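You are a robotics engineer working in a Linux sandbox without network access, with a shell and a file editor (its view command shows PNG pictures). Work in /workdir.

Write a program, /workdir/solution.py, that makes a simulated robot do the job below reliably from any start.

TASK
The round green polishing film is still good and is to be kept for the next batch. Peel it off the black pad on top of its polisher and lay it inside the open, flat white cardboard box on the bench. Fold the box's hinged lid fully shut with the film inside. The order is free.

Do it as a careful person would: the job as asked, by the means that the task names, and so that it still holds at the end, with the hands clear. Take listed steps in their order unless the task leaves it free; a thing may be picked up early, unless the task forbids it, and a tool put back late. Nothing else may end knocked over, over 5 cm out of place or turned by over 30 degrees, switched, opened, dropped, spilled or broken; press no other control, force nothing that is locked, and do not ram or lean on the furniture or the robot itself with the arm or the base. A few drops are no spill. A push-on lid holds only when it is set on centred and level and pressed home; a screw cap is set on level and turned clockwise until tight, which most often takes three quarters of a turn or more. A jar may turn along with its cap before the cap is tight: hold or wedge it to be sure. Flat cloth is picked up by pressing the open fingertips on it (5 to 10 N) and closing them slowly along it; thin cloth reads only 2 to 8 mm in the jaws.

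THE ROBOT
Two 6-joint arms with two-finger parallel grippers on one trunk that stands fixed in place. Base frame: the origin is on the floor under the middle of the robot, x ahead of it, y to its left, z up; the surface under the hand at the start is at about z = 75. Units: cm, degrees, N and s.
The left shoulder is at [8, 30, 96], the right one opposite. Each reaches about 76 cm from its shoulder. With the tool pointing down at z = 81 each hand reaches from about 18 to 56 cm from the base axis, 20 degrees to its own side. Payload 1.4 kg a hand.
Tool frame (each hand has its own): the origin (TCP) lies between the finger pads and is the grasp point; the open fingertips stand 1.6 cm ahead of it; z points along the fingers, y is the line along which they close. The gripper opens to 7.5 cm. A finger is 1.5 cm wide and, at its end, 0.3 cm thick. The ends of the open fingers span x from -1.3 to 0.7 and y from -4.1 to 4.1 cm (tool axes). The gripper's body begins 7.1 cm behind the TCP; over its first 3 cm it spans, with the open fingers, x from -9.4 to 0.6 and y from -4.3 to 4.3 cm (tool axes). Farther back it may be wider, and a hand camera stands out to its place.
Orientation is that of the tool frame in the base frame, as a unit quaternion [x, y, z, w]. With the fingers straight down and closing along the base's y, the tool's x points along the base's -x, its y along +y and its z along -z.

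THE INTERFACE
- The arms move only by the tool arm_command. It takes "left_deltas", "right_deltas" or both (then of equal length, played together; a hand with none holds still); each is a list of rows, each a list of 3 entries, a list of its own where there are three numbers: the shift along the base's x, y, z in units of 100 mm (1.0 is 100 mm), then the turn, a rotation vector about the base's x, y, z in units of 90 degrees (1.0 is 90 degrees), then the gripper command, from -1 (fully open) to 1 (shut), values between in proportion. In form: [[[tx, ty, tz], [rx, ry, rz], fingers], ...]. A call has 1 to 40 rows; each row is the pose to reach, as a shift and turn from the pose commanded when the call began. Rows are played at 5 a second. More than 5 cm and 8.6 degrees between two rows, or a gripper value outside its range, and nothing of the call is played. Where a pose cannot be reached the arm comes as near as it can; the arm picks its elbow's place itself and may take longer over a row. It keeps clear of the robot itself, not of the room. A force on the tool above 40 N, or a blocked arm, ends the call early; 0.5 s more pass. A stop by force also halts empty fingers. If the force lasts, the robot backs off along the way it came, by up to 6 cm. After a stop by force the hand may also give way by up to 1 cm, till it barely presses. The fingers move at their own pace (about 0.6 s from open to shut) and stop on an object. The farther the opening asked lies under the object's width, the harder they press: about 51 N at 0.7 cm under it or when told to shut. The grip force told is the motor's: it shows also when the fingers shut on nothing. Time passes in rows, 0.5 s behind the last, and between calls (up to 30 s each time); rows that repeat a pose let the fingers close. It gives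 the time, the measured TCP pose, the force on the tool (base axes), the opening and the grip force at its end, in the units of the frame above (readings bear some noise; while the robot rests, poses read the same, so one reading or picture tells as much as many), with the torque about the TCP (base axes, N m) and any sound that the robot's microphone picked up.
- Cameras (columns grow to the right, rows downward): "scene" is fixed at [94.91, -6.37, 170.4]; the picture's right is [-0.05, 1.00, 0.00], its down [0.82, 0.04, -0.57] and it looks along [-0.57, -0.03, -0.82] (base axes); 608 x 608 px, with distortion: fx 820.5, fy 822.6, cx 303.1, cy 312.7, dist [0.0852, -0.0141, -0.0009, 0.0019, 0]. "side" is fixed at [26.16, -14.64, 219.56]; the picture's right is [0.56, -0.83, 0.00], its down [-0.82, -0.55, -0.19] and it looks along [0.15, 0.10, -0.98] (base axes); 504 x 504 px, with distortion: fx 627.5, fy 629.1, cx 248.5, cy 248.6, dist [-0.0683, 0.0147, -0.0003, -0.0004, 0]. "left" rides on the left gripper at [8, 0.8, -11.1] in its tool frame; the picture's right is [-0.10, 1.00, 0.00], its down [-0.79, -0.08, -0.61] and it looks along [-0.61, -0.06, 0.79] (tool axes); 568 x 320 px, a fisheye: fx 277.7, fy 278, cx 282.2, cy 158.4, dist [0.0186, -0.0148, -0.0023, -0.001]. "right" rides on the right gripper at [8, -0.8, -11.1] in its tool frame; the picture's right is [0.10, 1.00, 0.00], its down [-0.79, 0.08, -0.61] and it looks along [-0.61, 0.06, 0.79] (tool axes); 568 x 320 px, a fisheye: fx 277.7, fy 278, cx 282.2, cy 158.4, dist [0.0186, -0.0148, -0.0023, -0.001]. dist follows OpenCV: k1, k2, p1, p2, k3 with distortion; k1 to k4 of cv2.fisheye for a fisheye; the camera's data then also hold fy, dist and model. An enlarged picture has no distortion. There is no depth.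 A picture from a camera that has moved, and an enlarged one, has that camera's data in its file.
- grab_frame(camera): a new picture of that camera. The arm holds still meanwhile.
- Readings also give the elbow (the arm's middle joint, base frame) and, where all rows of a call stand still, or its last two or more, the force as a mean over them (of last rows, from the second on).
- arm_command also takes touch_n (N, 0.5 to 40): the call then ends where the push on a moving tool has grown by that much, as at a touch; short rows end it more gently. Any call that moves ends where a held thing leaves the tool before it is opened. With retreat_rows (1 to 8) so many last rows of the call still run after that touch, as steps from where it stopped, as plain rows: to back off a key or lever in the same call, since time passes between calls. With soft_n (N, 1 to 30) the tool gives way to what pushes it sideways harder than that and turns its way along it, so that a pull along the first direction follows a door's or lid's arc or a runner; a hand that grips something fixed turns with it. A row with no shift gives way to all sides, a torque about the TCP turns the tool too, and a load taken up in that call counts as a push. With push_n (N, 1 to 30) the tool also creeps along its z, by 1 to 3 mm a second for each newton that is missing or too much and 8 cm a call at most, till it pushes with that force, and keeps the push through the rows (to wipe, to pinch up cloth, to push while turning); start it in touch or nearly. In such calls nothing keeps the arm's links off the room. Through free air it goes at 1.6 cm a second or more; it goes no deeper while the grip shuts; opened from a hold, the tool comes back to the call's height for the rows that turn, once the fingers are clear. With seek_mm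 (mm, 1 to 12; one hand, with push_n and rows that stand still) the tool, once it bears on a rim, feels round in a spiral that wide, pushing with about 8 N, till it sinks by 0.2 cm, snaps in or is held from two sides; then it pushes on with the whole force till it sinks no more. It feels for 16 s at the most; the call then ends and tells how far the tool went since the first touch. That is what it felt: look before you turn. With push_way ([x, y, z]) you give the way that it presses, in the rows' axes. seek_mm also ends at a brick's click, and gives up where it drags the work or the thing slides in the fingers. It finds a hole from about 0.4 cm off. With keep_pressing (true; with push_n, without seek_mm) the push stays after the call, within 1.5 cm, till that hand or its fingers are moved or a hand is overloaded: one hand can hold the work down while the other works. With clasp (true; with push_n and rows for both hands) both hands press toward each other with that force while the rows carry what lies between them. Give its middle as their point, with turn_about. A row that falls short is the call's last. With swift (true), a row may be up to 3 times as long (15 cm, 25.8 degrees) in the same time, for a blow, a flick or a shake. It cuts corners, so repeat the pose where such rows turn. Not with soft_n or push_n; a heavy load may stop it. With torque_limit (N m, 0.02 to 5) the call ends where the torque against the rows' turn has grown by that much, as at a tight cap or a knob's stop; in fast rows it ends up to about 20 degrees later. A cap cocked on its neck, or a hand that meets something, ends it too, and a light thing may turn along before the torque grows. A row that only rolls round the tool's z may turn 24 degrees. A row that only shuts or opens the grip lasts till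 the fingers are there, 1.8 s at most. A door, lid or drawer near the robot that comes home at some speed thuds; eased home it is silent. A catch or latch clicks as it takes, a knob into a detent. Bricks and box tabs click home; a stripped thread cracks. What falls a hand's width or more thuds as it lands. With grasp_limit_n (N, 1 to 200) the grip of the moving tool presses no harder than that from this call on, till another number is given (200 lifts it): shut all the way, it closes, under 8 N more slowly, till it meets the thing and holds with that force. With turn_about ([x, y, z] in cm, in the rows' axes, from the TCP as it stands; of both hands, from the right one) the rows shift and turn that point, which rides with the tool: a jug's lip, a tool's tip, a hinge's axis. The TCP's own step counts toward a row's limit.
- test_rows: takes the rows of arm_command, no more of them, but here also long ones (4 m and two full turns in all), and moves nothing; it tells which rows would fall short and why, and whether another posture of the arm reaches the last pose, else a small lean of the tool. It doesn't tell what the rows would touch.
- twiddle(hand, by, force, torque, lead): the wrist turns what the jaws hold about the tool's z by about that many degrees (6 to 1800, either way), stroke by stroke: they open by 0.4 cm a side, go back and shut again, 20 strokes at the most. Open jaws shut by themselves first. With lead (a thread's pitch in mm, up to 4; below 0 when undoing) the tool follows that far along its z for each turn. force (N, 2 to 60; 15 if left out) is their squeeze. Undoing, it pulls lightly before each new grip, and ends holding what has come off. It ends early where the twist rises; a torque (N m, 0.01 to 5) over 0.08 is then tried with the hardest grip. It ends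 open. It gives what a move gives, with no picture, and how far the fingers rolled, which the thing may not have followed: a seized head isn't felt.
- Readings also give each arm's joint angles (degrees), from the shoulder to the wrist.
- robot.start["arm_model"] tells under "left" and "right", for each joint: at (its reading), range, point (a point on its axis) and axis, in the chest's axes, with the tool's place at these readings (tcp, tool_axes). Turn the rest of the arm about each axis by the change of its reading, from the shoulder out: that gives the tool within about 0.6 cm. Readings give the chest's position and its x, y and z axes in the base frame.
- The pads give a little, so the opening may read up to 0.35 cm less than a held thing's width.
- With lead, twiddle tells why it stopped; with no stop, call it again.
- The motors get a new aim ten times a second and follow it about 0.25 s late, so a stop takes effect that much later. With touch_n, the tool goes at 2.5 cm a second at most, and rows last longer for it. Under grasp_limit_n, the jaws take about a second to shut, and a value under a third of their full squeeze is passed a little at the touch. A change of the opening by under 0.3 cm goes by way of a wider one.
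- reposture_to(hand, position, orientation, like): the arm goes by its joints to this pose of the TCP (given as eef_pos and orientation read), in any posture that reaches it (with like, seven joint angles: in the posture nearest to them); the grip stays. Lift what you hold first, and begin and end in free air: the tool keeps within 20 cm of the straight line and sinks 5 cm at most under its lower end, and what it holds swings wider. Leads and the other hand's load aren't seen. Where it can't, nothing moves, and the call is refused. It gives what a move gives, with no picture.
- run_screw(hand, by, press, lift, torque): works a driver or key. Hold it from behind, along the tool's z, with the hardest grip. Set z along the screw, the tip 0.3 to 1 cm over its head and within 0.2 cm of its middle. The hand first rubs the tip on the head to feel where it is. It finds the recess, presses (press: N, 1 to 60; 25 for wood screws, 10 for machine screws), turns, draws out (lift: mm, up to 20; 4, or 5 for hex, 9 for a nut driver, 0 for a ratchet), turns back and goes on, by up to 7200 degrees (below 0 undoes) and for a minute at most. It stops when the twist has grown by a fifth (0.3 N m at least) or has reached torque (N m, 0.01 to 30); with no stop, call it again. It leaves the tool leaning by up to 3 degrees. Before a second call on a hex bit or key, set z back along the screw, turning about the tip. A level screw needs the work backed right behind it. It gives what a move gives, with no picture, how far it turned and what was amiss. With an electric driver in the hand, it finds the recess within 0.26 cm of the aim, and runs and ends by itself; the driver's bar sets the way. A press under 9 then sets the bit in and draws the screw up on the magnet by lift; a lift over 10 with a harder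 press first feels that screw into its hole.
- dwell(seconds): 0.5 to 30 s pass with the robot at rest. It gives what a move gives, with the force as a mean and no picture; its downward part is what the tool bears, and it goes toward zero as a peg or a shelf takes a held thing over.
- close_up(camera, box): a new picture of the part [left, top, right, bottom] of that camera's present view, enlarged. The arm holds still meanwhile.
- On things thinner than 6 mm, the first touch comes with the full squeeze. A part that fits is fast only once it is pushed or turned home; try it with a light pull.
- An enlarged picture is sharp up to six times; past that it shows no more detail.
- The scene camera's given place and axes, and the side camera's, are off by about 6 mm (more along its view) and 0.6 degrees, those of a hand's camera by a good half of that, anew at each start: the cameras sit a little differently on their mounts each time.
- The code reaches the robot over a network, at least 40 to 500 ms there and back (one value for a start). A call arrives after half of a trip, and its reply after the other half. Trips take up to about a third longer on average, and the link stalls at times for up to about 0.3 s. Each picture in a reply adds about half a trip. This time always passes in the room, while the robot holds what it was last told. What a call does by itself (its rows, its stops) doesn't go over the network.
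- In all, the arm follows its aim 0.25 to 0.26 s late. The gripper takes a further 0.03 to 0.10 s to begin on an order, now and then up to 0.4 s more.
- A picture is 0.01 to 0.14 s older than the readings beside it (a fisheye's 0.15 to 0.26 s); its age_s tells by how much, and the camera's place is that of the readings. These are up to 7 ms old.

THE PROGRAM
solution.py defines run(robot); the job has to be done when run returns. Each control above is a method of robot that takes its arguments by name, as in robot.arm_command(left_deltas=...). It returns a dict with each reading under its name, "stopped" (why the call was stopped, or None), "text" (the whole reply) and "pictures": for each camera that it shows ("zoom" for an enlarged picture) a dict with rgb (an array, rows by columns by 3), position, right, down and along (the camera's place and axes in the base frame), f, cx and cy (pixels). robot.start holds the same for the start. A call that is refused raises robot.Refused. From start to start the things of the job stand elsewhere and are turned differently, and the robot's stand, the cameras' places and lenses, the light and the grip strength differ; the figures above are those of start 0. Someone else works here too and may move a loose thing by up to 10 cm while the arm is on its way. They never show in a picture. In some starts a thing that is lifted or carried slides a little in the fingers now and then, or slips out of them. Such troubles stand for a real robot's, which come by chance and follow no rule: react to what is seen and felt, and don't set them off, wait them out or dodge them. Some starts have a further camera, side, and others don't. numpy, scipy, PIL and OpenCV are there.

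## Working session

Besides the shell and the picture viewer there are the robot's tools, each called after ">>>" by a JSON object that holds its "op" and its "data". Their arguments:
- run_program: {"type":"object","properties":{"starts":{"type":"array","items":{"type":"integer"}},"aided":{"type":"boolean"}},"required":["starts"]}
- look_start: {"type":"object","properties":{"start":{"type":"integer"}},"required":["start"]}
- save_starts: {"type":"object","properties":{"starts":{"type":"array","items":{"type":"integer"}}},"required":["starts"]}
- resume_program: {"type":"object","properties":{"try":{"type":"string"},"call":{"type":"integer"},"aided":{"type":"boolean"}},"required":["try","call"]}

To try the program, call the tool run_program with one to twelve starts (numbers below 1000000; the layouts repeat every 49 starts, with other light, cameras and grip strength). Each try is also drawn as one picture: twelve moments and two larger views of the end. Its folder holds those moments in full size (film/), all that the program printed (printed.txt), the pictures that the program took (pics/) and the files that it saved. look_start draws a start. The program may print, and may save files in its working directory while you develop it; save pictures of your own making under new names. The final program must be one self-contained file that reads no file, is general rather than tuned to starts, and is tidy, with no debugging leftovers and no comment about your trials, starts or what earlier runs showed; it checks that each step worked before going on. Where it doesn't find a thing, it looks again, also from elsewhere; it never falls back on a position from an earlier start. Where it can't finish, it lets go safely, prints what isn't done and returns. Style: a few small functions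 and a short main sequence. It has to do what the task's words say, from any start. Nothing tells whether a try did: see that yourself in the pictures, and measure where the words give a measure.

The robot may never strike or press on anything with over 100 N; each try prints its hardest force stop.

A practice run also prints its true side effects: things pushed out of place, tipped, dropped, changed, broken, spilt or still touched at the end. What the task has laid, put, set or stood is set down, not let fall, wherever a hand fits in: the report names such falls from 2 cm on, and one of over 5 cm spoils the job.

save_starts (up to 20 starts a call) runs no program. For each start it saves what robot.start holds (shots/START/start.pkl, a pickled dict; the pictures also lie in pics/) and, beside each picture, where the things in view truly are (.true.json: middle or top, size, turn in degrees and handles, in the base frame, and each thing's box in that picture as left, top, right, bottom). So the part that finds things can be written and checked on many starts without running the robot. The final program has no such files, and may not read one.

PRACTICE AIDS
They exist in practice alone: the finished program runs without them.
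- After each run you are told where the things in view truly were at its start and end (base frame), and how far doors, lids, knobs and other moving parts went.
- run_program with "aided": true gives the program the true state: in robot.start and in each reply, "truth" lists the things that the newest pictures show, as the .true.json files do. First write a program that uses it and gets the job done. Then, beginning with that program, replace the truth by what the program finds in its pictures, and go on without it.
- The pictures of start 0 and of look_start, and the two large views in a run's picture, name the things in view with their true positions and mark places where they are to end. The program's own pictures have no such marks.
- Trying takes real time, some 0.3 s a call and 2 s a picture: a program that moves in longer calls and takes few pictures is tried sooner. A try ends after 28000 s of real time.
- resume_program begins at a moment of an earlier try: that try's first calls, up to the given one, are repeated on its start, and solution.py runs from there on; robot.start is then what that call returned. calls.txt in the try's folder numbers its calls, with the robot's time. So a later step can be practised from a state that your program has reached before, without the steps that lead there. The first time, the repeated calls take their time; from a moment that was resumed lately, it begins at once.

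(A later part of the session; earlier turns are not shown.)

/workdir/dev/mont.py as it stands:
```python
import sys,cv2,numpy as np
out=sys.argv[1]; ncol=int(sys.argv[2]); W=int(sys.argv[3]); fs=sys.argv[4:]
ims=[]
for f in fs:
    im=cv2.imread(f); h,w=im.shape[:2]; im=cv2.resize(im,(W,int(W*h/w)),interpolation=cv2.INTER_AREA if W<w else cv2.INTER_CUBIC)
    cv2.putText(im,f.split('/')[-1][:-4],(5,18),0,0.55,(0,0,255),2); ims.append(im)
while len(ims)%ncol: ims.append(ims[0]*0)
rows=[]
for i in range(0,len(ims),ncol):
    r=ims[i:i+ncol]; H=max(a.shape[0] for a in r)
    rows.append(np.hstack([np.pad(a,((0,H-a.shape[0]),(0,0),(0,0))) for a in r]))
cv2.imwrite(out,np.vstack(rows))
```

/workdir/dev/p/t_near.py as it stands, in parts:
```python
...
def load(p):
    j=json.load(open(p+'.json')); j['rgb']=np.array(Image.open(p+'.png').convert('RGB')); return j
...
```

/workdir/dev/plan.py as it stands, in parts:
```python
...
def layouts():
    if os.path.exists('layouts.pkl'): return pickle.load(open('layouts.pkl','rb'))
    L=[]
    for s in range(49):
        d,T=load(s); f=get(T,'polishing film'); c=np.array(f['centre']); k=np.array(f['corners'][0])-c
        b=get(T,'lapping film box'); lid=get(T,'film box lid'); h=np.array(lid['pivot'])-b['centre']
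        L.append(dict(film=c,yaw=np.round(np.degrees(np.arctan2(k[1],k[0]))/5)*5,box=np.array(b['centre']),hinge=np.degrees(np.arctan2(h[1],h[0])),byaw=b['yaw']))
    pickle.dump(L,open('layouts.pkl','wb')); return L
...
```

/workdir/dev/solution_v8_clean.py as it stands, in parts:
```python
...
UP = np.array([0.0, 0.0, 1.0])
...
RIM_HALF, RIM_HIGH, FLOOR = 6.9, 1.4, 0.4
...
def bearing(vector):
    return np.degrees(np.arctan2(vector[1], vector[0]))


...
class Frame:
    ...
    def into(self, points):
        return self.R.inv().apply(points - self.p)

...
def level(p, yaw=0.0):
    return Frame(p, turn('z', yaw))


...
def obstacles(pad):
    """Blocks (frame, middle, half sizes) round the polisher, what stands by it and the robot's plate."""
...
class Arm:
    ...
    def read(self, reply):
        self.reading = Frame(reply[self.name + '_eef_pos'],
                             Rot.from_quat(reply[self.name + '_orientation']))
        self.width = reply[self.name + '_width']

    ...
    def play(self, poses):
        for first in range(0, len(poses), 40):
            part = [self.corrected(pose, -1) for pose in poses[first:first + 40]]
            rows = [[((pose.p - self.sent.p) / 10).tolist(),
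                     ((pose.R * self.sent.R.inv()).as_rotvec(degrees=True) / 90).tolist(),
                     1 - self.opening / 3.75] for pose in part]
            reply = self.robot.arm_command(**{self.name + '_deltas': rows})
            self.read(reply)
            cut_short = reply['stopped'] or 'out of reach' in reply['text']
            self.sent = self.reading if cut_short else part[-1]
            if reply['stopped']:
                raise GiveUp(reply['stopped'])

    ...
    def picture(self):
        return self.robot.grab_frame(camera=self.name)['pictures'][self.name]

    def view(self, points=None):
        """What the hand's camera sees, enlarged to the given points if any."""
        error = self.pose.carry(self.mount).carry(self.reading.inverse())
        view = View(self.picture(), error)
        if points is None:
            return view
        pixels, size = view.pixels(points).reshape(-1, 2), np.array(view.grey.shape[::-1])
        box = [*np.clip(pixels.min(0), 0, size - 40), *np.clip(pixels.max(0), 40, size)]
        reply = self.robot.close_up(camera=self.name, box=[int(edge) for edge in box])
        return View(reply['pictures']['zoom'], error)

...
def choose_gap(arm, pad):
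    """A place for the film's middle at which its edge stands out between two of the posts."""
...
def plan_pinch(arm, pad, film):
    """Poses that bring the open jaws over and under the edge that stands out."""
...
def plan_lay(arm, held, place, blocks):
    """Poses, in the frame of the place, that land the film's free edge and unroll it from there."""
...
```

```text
truly, parts that move: film box lid turns from 0 (shut) to 125 (open) degrees: 125 at the start, -0 to 125 on the way, -0 at the end; start key slides from 0 (shut) to 1 (open) mm: -0 at the start, -0 to -0 on the way, -0 at the end; mains switch turns from -12 (shut) to 12 (open) degrees: 12 at the start, 12 to 12 on the way, 12 at the end; clear key slides from 0 (shut) to 1 (open) mm: -0 at the start, -0 to -0 on the way, -0 at the end; jog key slides from 0 (shut) to 1 (open) mm: -0 at the start, -0 to -0 on the way, -0 at the end; down key slides from 0 (shut) to 1 (open) mm: -0 at the start, -0 to -0 on the way, -0 at the end; up key slides from 0 (shut) to 1 (open) mm: -0 at the start, -0 to -0 on the way, -0 at the end; front right clamp lever turns from 0 (shut) to 115 (open) degrees: 112 at the start, 0 to 112 on the way, 0 at the end
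Done: the film lies in the box and the lid is shut.

start 6049: the program ran to its end; ended at 218 s after 98 calls; force stops 0; side effects: none; picture: runs/078_start6049/film.png
truly, at the start (base frame, cm): polishing film middle [60.0, -48.6, 101.9]; lapping film box middle [42.6, -24.3, 75.7], turned 51.0 degrees; film box lid middle [33.9, -17.4, 82.3], turned to 125.0 degrees (shut 0.0, open 125.0); clear key middle [46.4, -39.7, 87.0], slid to -0.0 (shut 0.0, open 0.1); start key middle [44.8, -41.3, 87.0], slid to -0.0 (shut 0.0, open 0.1); up key middle [51.3, -35.1, 87.0], slid to -0.0 (shut 0.0, open 0.1); mode key middle [52.9, -33.5, 87.0], slid to -0.0 (shut 0.0, open 0.1); mains switch middle [41.5, -41.8, 78.5], turned to 12.0 degrees (shut -12.0, open 12.0); bottle cap middle [62.2, -24.5, 90.2], turned -115.0 degrees; water bottle middle [62.2, -24.5, 82.8], turned -115.0 degrees; second fibre polisher middle [57.6, -46.5, 91.2], turned -136.0 degrees; front right clamp lever middle [45.3, -49.3, 104.3], turned to 0.0 degrees (shut 0.0, open 115.0); front left clamp lever middle [60.1, -33.8, 104.3], turned to 0.0 degrees (shut 0.0, open 115.0); platen crank middle [59.3, -48.3, 100.0], turned to 0.0 degrees (shut 0.0, open 360.0); platen middle [60.0, -48.6, 100.8], turned to -0.0 degrees (shut 0.0, open 360.0); rubber polishing pad middle [60.0, -48.6, 101.6], turned -135.0 degrees
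truly, at the end (base frame, cm): polishing film middle [42.8, -24.6, 75.4]; lapping film box middle [42.6, -24.4, 75.7], turned 51.0 degrees; film box lid middle [42.7, -24.4, 76.5], turned to -0.0 degrees (shut 0.0, open 125.0); front left clamp lever middle [60.1, -33.8, 104.3], turned to 0.0 degrees (shut 0.0, open 115.0); front right clamp lever middle [45.3, -49.3, 104.3], turned to 0.0 degrees (shut 0.0, open 115.0); down key middle [49.7, -36.6, 87.0], slid to -0.0 (shut 0.0, open 0.1); jog key middle [48.0, -38.2, 87.0], slid to -0.0 (shut 0.0, open 0.1); up key middle [51.3, -35.1, 87.0], slid to -0.0 (shut 0.0, open 0.1); clear key middle [46.4, -39.7, 87.0], slid to -0.0 (shut 0.0, open 0.1); mode key middle [52.9, -33.5, 87.0], slid to -0.0 (shut 0.0, open 0.1); start key middle [44.8, -41.3, 87.0], slid to -0.0 (shut 0.0, open 0.1); rubber polishing pad middle [60.0, -48.6, 101.6], turned -135.0 degrees; platen middle [60.0, -48.6, 100.8], turned to -0.0 degrees (shut 0.0, open 360.0); bottle cap middle [62.2, -24.5, 90.2], turned -115.0 degrees; second fibre polisher middle [57.6, -46.5, 91.2], turned -136.0 degrees; mains switch middle [41.5, -41.8, 78.5], turned to 12.0 degrees (shut -12.0, open 12.0)
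truly, parts that move: film box lid turns from 0 (shut) to 125 (open) degrees: 125 at the start, -0 to 125 on the way, -0 at the end; clear key slides from 0 (shut) to 1 (open) mm: -0 at the start, -0 to -0 on the way, -0 at the end; start key slides from 0 (shut) to 1 (open) mm: -0 at the start, -0 to -0 on the way, -0 at the end; up key slides from 0 (shut) to 1 (open) mm: -0 at the start, -0 to -0 on the way, -0 at the end; mode key slides from 0 (shut) to 1 (open) mm: -0 at the start, -0 to -0 on the way, -0 at the end; mains switch turns from -12 (shut) to 12 (open) degrees: 12 at the start, 12 to 12 on the way, 12 at the end; front right clamp lever turns from 0 (shut) to 115 (open) degrees: 0 at the start, 0 to 0 on the way, 0 at the end; front left clamp lever turns from 0 (shut) to 115 (open) degrees: 0 at the start, 0 to 0 on the way, 0 at the end
Done: the film lies in the box and the lid is shut.

start 6050: the program ran to its end; ended at 234 s after 110 calls; force stops 0; side effects: none; picture: runs/078_start6050/film.png
truly, at the start (base frame, cm): polishing film middle [66.8, 3.1, 101.9]; lapping film box middle [38.9, -3.7, 75.7], turned -165.0 degrees; film box lid middle [41.8, -14.4, 82.3], turned to 125.0 degrees (shut 0.0, open 125.0); waste water tub middle [46.0, -28.5, 80.0], turned -90.0 degrees; bottle cap middle [51.3, 21.7, 90.2], turned -70.0 degrees; water bottle middle [51.3, 21.7, 82.8], turned -70.0 degrees; mains switch middle [48.4, 43.4, 78.5], turned to 12.0 degrees (shut -12.0, open 12.0); masking tape roll middle [54.4, 32.3, 76.0], turned -60.0 degrees; start key middle [50.4, 46.2, 87.0], slid to -0.0 (shut 0.0, open 0.1); clear key middle [50.4, 48.4, 87.0], slid to -0.0 (shut 0.0, open 0.1); jog key middle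 [50.4, 50.6, 87.0], slid to -0.0 (shut 0.0, open 0.1); bottle cap middle [61.0, -40.5, 90.2], turned -70.0 degrees; mode key middle [51.1, 8.7, 87.0], slid to -0.0 (shut 0.0, open 0.1); water bottle middle [61.0, -40.5, 82.8], turned -70.0 degrees; front right clamp lever middle [54.7, 42.4, 104.3], turned to 112.0 degrees (shut 0.0, open 115.0); down key middle [50.4, 52.9, 87.0], slid to -0.0 (shut 0.0, open 0.1)
truly, at the end (base frame, cm): polishing film middle [39.2, -3.1, 75.4]; lapping film box middle [39.0, -3.5, 75.7], turned -166.0 degrees; film box lid middle [38.9, -3.4, 76.5], turned to -0.0 degrees (shut 0.0, open 125.0); front right clamp lever middle [56.9, -7.9, 104.3], turned to 0.0 degrees (shut 0.0, open 115.0); start key middle [50.9, -2.5, 87.0], slid to -0.0 (shut 0.0, open 0.1); clear key middle [50.9, -0.3, 87.0], slid to -0.0 (shut 0.0, open 0.1); jog key middle [51.0, 2.0, 87.0], slid to -0.0 (shut 0.0, open 0.1); down key middle [51.0, 4.2, 87.0], slid to -0.0 (shut 0.0, open 0.1); up key middle [51.0, 6.5, 87.0], slid to -0.0 (shut 0.0, open 0.1); mode key middle [51.1, 8.7, 87.0], slid to -0.0 (shut 0.0, open 0.1); mains switch middle [48.9, -5.2, 78.5], turned to 12.0 degrees (shut -12.0, open 12.0); rubber polishing pad middle [66.8, 3.1, 101.6], turned -90.0 degrees; platen middle [66.8, 3.1, 100.8], turned to -0.0 degrees (shut 0.0, open 360.0); front left clamp lever middle [56.4, 13.6, 104.3], turned to 0.0 degrees (shut 0.0, open 115.0); second fibre polisher middle [63.6, 2.8, 91.2], turned -91.0 degrees; back right clamp lever middle [75.1, -8.1, 104.3], turned to 0.0 degrees (shut 0.0, open 115.0)
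truly, parts that move: film box lid turns from 0 (shut) to 125 (open) degrees: 125 at the start, -0 to 125 on the way, -0 at the end; mains switch turns from -12 (shut) to 12 (open) degrees: 12 at the start, 12 to 12 on the way, 12 at the end; start key slides from 0 (shut) to 1 (open) mm: -0 at the start, -0 to -0 on the way, -0 at the end; clear key slides from 0 (shut) to 1 (open) mm: -0 at the start, -0 to -0 on the way, -0 at the end; jog key slides from 0 (shut) to 1 (open) mm: -0 at the start, -0 to -0 on the way, -0 at the end; mode key slides from 0 (shut) to 1 (open) mm: -0 at the start, -0 to -0 on the way, -0 at the end; front right clamp lever turns from 0 (shut) to 115 (open) degrees: 112 at the start, 0 to 112 on the way, 0 at the end; down key slides from 0 (shut) to 1 (open) mm: -0 at the start, -0 to -0 on the way, -0 at the end
Done: the film lies in the box and the lid is shut.
```

View /workdir/runs/078_start6046/film.png

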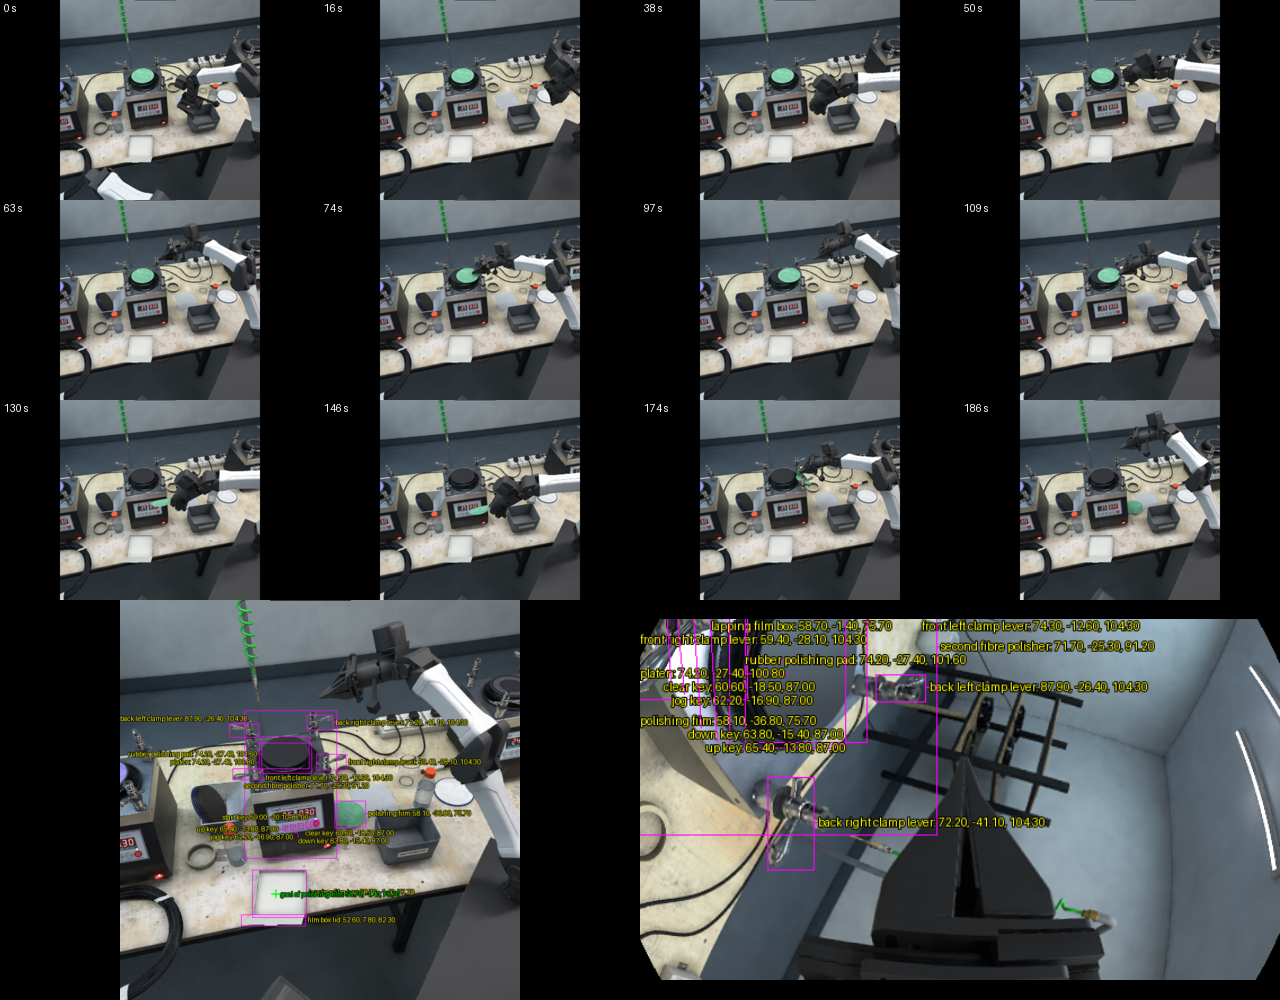

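```bash
cd /workdir/runs/078_start6046; ls; ls pics | grep png | tr '\n' ' '; cat calls.txt | tr '\n' ';' | sed 's/arm_command/A/g; s/grab_frame/G/g; s/close_up/Z/g'
```

```text
calls.txt
film
film.png
pics
printed.txt
solution.py
000_left.png 000_right.png 000_scene.png 000_side.png 009_side.png 010_right.png 013_right.png 015_right.png 018_right.png 019_right.png 020_zoom.png 022_right.png 023_right.png 024_zoom.png 027_right.png 028_right.png 029_zoom.png 033_right.png 034_zoom.png 036_right.png 038_right.png 040_zoom.png 054_right.png 058_right.png 059_zoom.png 062_right.png 063_zoom.png 065_right.png 066_zoom.png 081_right.png 082_right.png 083_zoom.png 085_right.png 086_right.png 087_zoom.png 089_right.png 090_right.png 092_zoom.png 094_right.png 095_right.png 096_zoom.png 099_right.png 100_right.png 101_zoom.png 1 1.9 s A;2 4.5 s A;3 8.2 s A;4 10.0 s A;5 12.7 s A;6 16.4 s A;7 16.5 s G;8 17.8 s G;9 24.6 s A;10 24.7 s G;11 27.3 s A;12 27.4 s G;13 32.0 s A;14 32.2 s G;15 33.4 s G;16 33.6 s Z;17 35.1 s A;18 35.2 s G;19 36.2 s G;20 36.4 s Z;21 38.2 s A;22 38.4 s G;23 39.2 s G;24 39.5 s Z;25 44.1 s A;26 49.0 s A;27 49.1 s G;28 49.4 s Z;29 49.9 s G;30 54.4 s A;31 54.5 s G;32 54.8 s Z;33 62.7 s A;34 65.5 s A;35 67.2 s A;36 68.3 s A;37 69.7 s A;38 73.6 s A;39 75.1 s A;40 75.9 s A;41 78.8 s A;42 78.9 s G;43 80.9 s A;44 87.8 s A;45 87.9 s G;46 88.2 s Z;47 97.0 s A;48 97.1 s G;49 97.4 s Z;50 99.8 s A;51 100.0 s G;52 100.2 s Z;53 103.3 s A;54 104.4 s A;55 106.2 s A;56 107.3 s A;57 109.2 s A;58 111.6 s A;59 114.5 s A;60 123.3 s A;61 125.9 s A;62 130.2 s A;63 130.3 s G;64 131.5 s G;65 131.8 s Z;66 133.1 s A;67 133.3 s G;68 134.3 s G;69 134.6 s Z;70 136.3 s A;71 136.5 s G;72 137.6 s G;73 137.9 s Z;74 141.3 s A;75 141.5 s G;76 142.5 s G;77 142.7 s Z;78 146.2 s A;79 146.4 s G;80 147.5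 s G;81 147.8 s Z;82 150.6 s A;83 155.9 s A;84 164.7 s A;85 167.4 s A;86 173.5 s A;87 175.3 s A;88 177.8 s A;89 180.4 s A;90 182.3 s A;91 184.2 s A;92 186.0 s A;
```

```bash
cd /workdir/runs/078_start6046/pics; python3 /workdir/dev/mont.py /workdir/dev/m.png 4 400 018_right.png 020_zoom.png 022_right.png 024_zoom.png 027_right.png 029_zoom.png 081_right.png 083_zoom.png 085_right.png 087_zoom.png 089_right.png 092_zoom.png 094_right.png 096_zoom.png 099_right.png 101_zoom.png
```

```text
(no output)
```

View /workdir/dev/m.png

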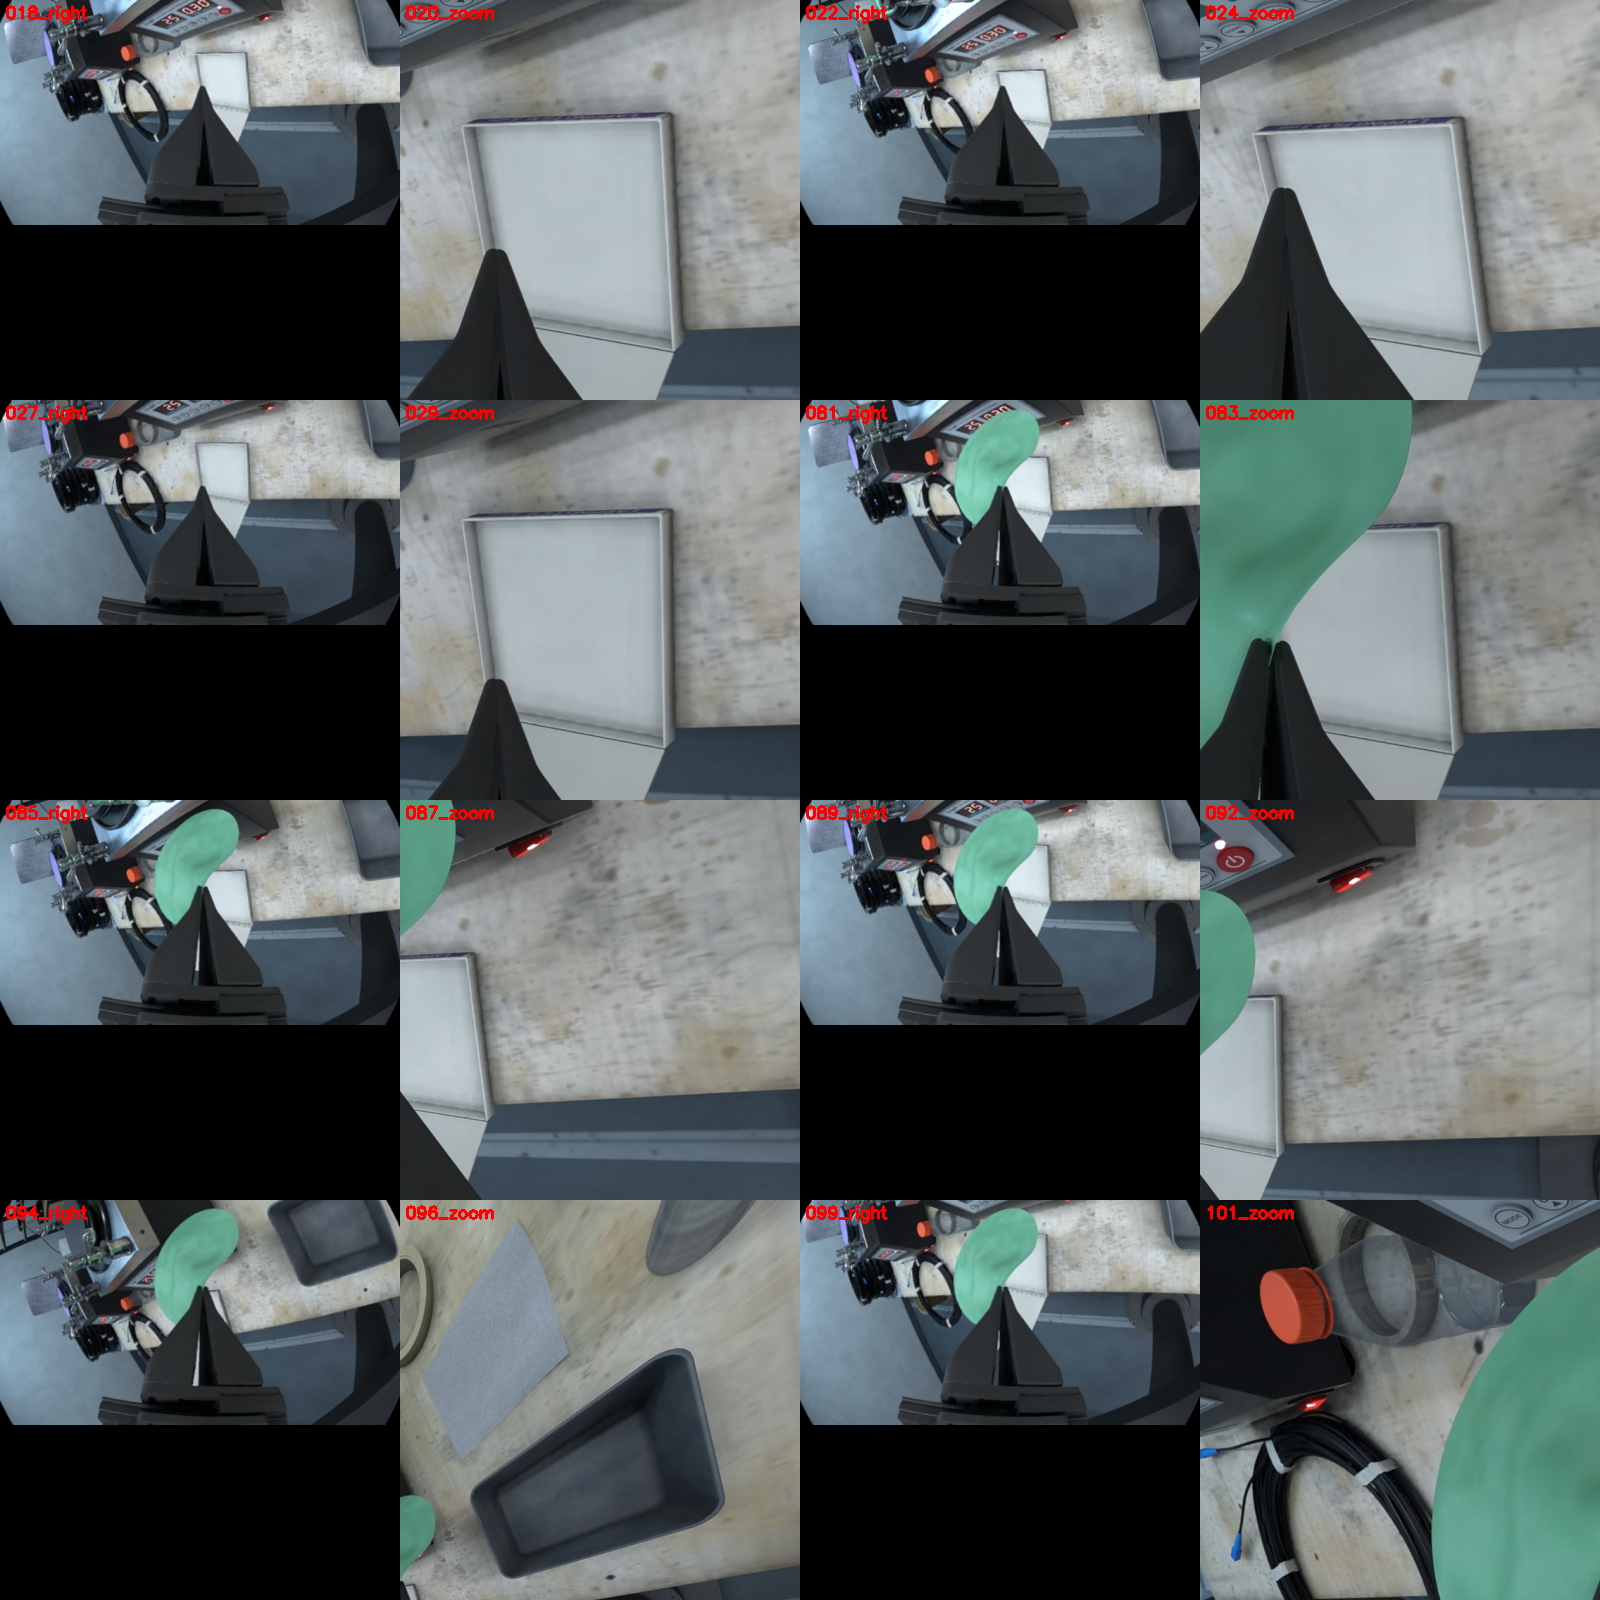

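```bash
cd /workdir/runs/078_start6046; ls film; cat /workdir/dev/p/x_put.py; python3 - <<'E'
import cv2,glob
f=sorted(glob.glob('film/*'))
im=cv2.imread([x for x in f if '174' in x or '10' in x.split('/')[1][:3]][-1]); print(im.shape)
h,w=im.shape[:2]
cv2.imwrite('/workdir/dev/m.png',cv2.resize(im[int(h*.2):int(h*.6),int(w*.25):int(w*.75)],None,fx=2.5,fy=2.5,interpolation=cv2.INTER_CUBIC))
E
cd /workdir/dev/p; cat > t_put.py <<'E'
import pickle
for f in ('a_head','b_see','c_plan','d_arm','e_steps'): exec(open(f+'.py').read())
L=pickle.load(open('../layouts.pkl','rb'))
class A: pass
seen=set()
for k,l in (L.items() if isinstance(L,dict) else enumerate(L)):
    key=(*np.round(l['film'][:2]),round(l['yaw']/5))
    if key in seen: continue
    seen.add(key)
    pad=level(l['film'],l['yaw']); a=A(); a.side=1 if pad.p[1]>0 else -1; a.offsets=np.zeros(6)
    goal=choose_gap(a,pad); P=plan_pinch(a,pad,level(goal)); a.aim=P[0]; held=P[-1].into(goal); s=''
    for share in (1,.5,0):
        spot=pad.p+share*(goal-pad.p); place=level(spot-FLOOR*UP,bearing(pad.p-goal))
        try:
            Q=plan_lay(a,held,place,obstacles(pad)); e=Q[0].R.as_euler('ZYZ',degrees=True); s+=' | h%4.0f t%2.0f'%(e[0],180-e[1])
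        except GiveUp: s+=' | none     '
    print(k,pad.p[:2].round(),s)
E
python3 t_put.py
```

```text
00_0s.png
01_16s.png
02_38s.png
03_50s.png
04_63s.png
05_74s.png
06_97s.png
07_109s.png
08_130s.png
09_146s.png
10_174s.png
11_186s.png
SHOTS=[]
_fb=find_box
def find_box(arm,pad):
    if arm.holds:
        look_down(arm,pad.out([-29,0,0])*[1,1,0]+76*UP)
        raise GiveUp('forced: box not found')
    return _fb(arm,pad)
(400, 640, 3)
0 [72. -7.]  | h  15 t70 | h  30 t60 | none     
1 [67.  8.]  | h -15 t60 | h -15 t60 | h -15 t60
5 [72.  3.]  | h -15 t70 | h -15 t70 | none     
7 [62.  3.]  | h -15 t60 | h -15 t60 | h -15 t60
9 [ 67. -12.]  | h  15 t60 | h  15 t60 | h  15 t60
10 [63. 32.]  | h  15 t60 | h  15 t60 | h  15 t60
15 [72. -2.]  | h  15 t70 | h  15 t70 | none     
16 [77. 25.]  | h  30 t70 | none      | none     
17 [67. -7.]  | h  15 t60 | h  15 t60 | h  15 t60
19 [ 74. -27.]  | h -15 t70 | h -15 t70 | none     
21 [67. -2.]  | h  15 t60 | h  15 t60 | h  30 t60
22 [ 60. -49.]  | h  15 t50 | h  15 t50 | h  15 t60
23 [67.  3.]  | h -15 t60 | h -15 t60 | none     
24 [77. 18.]  | h  15 t70 | h   0 t70 | none     
32 [72. 13.]  | h -15 t60 | h -15 t60 | none     
44 [ 72. -17.]  | h  15 t60 | h  15 t60 | h  15 t60
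46 [77. 32.]  | h  30 t70 | none      | none     
48 [62. -7.]  | h  15 t60 | h  15 t60 | h  15 t60
```

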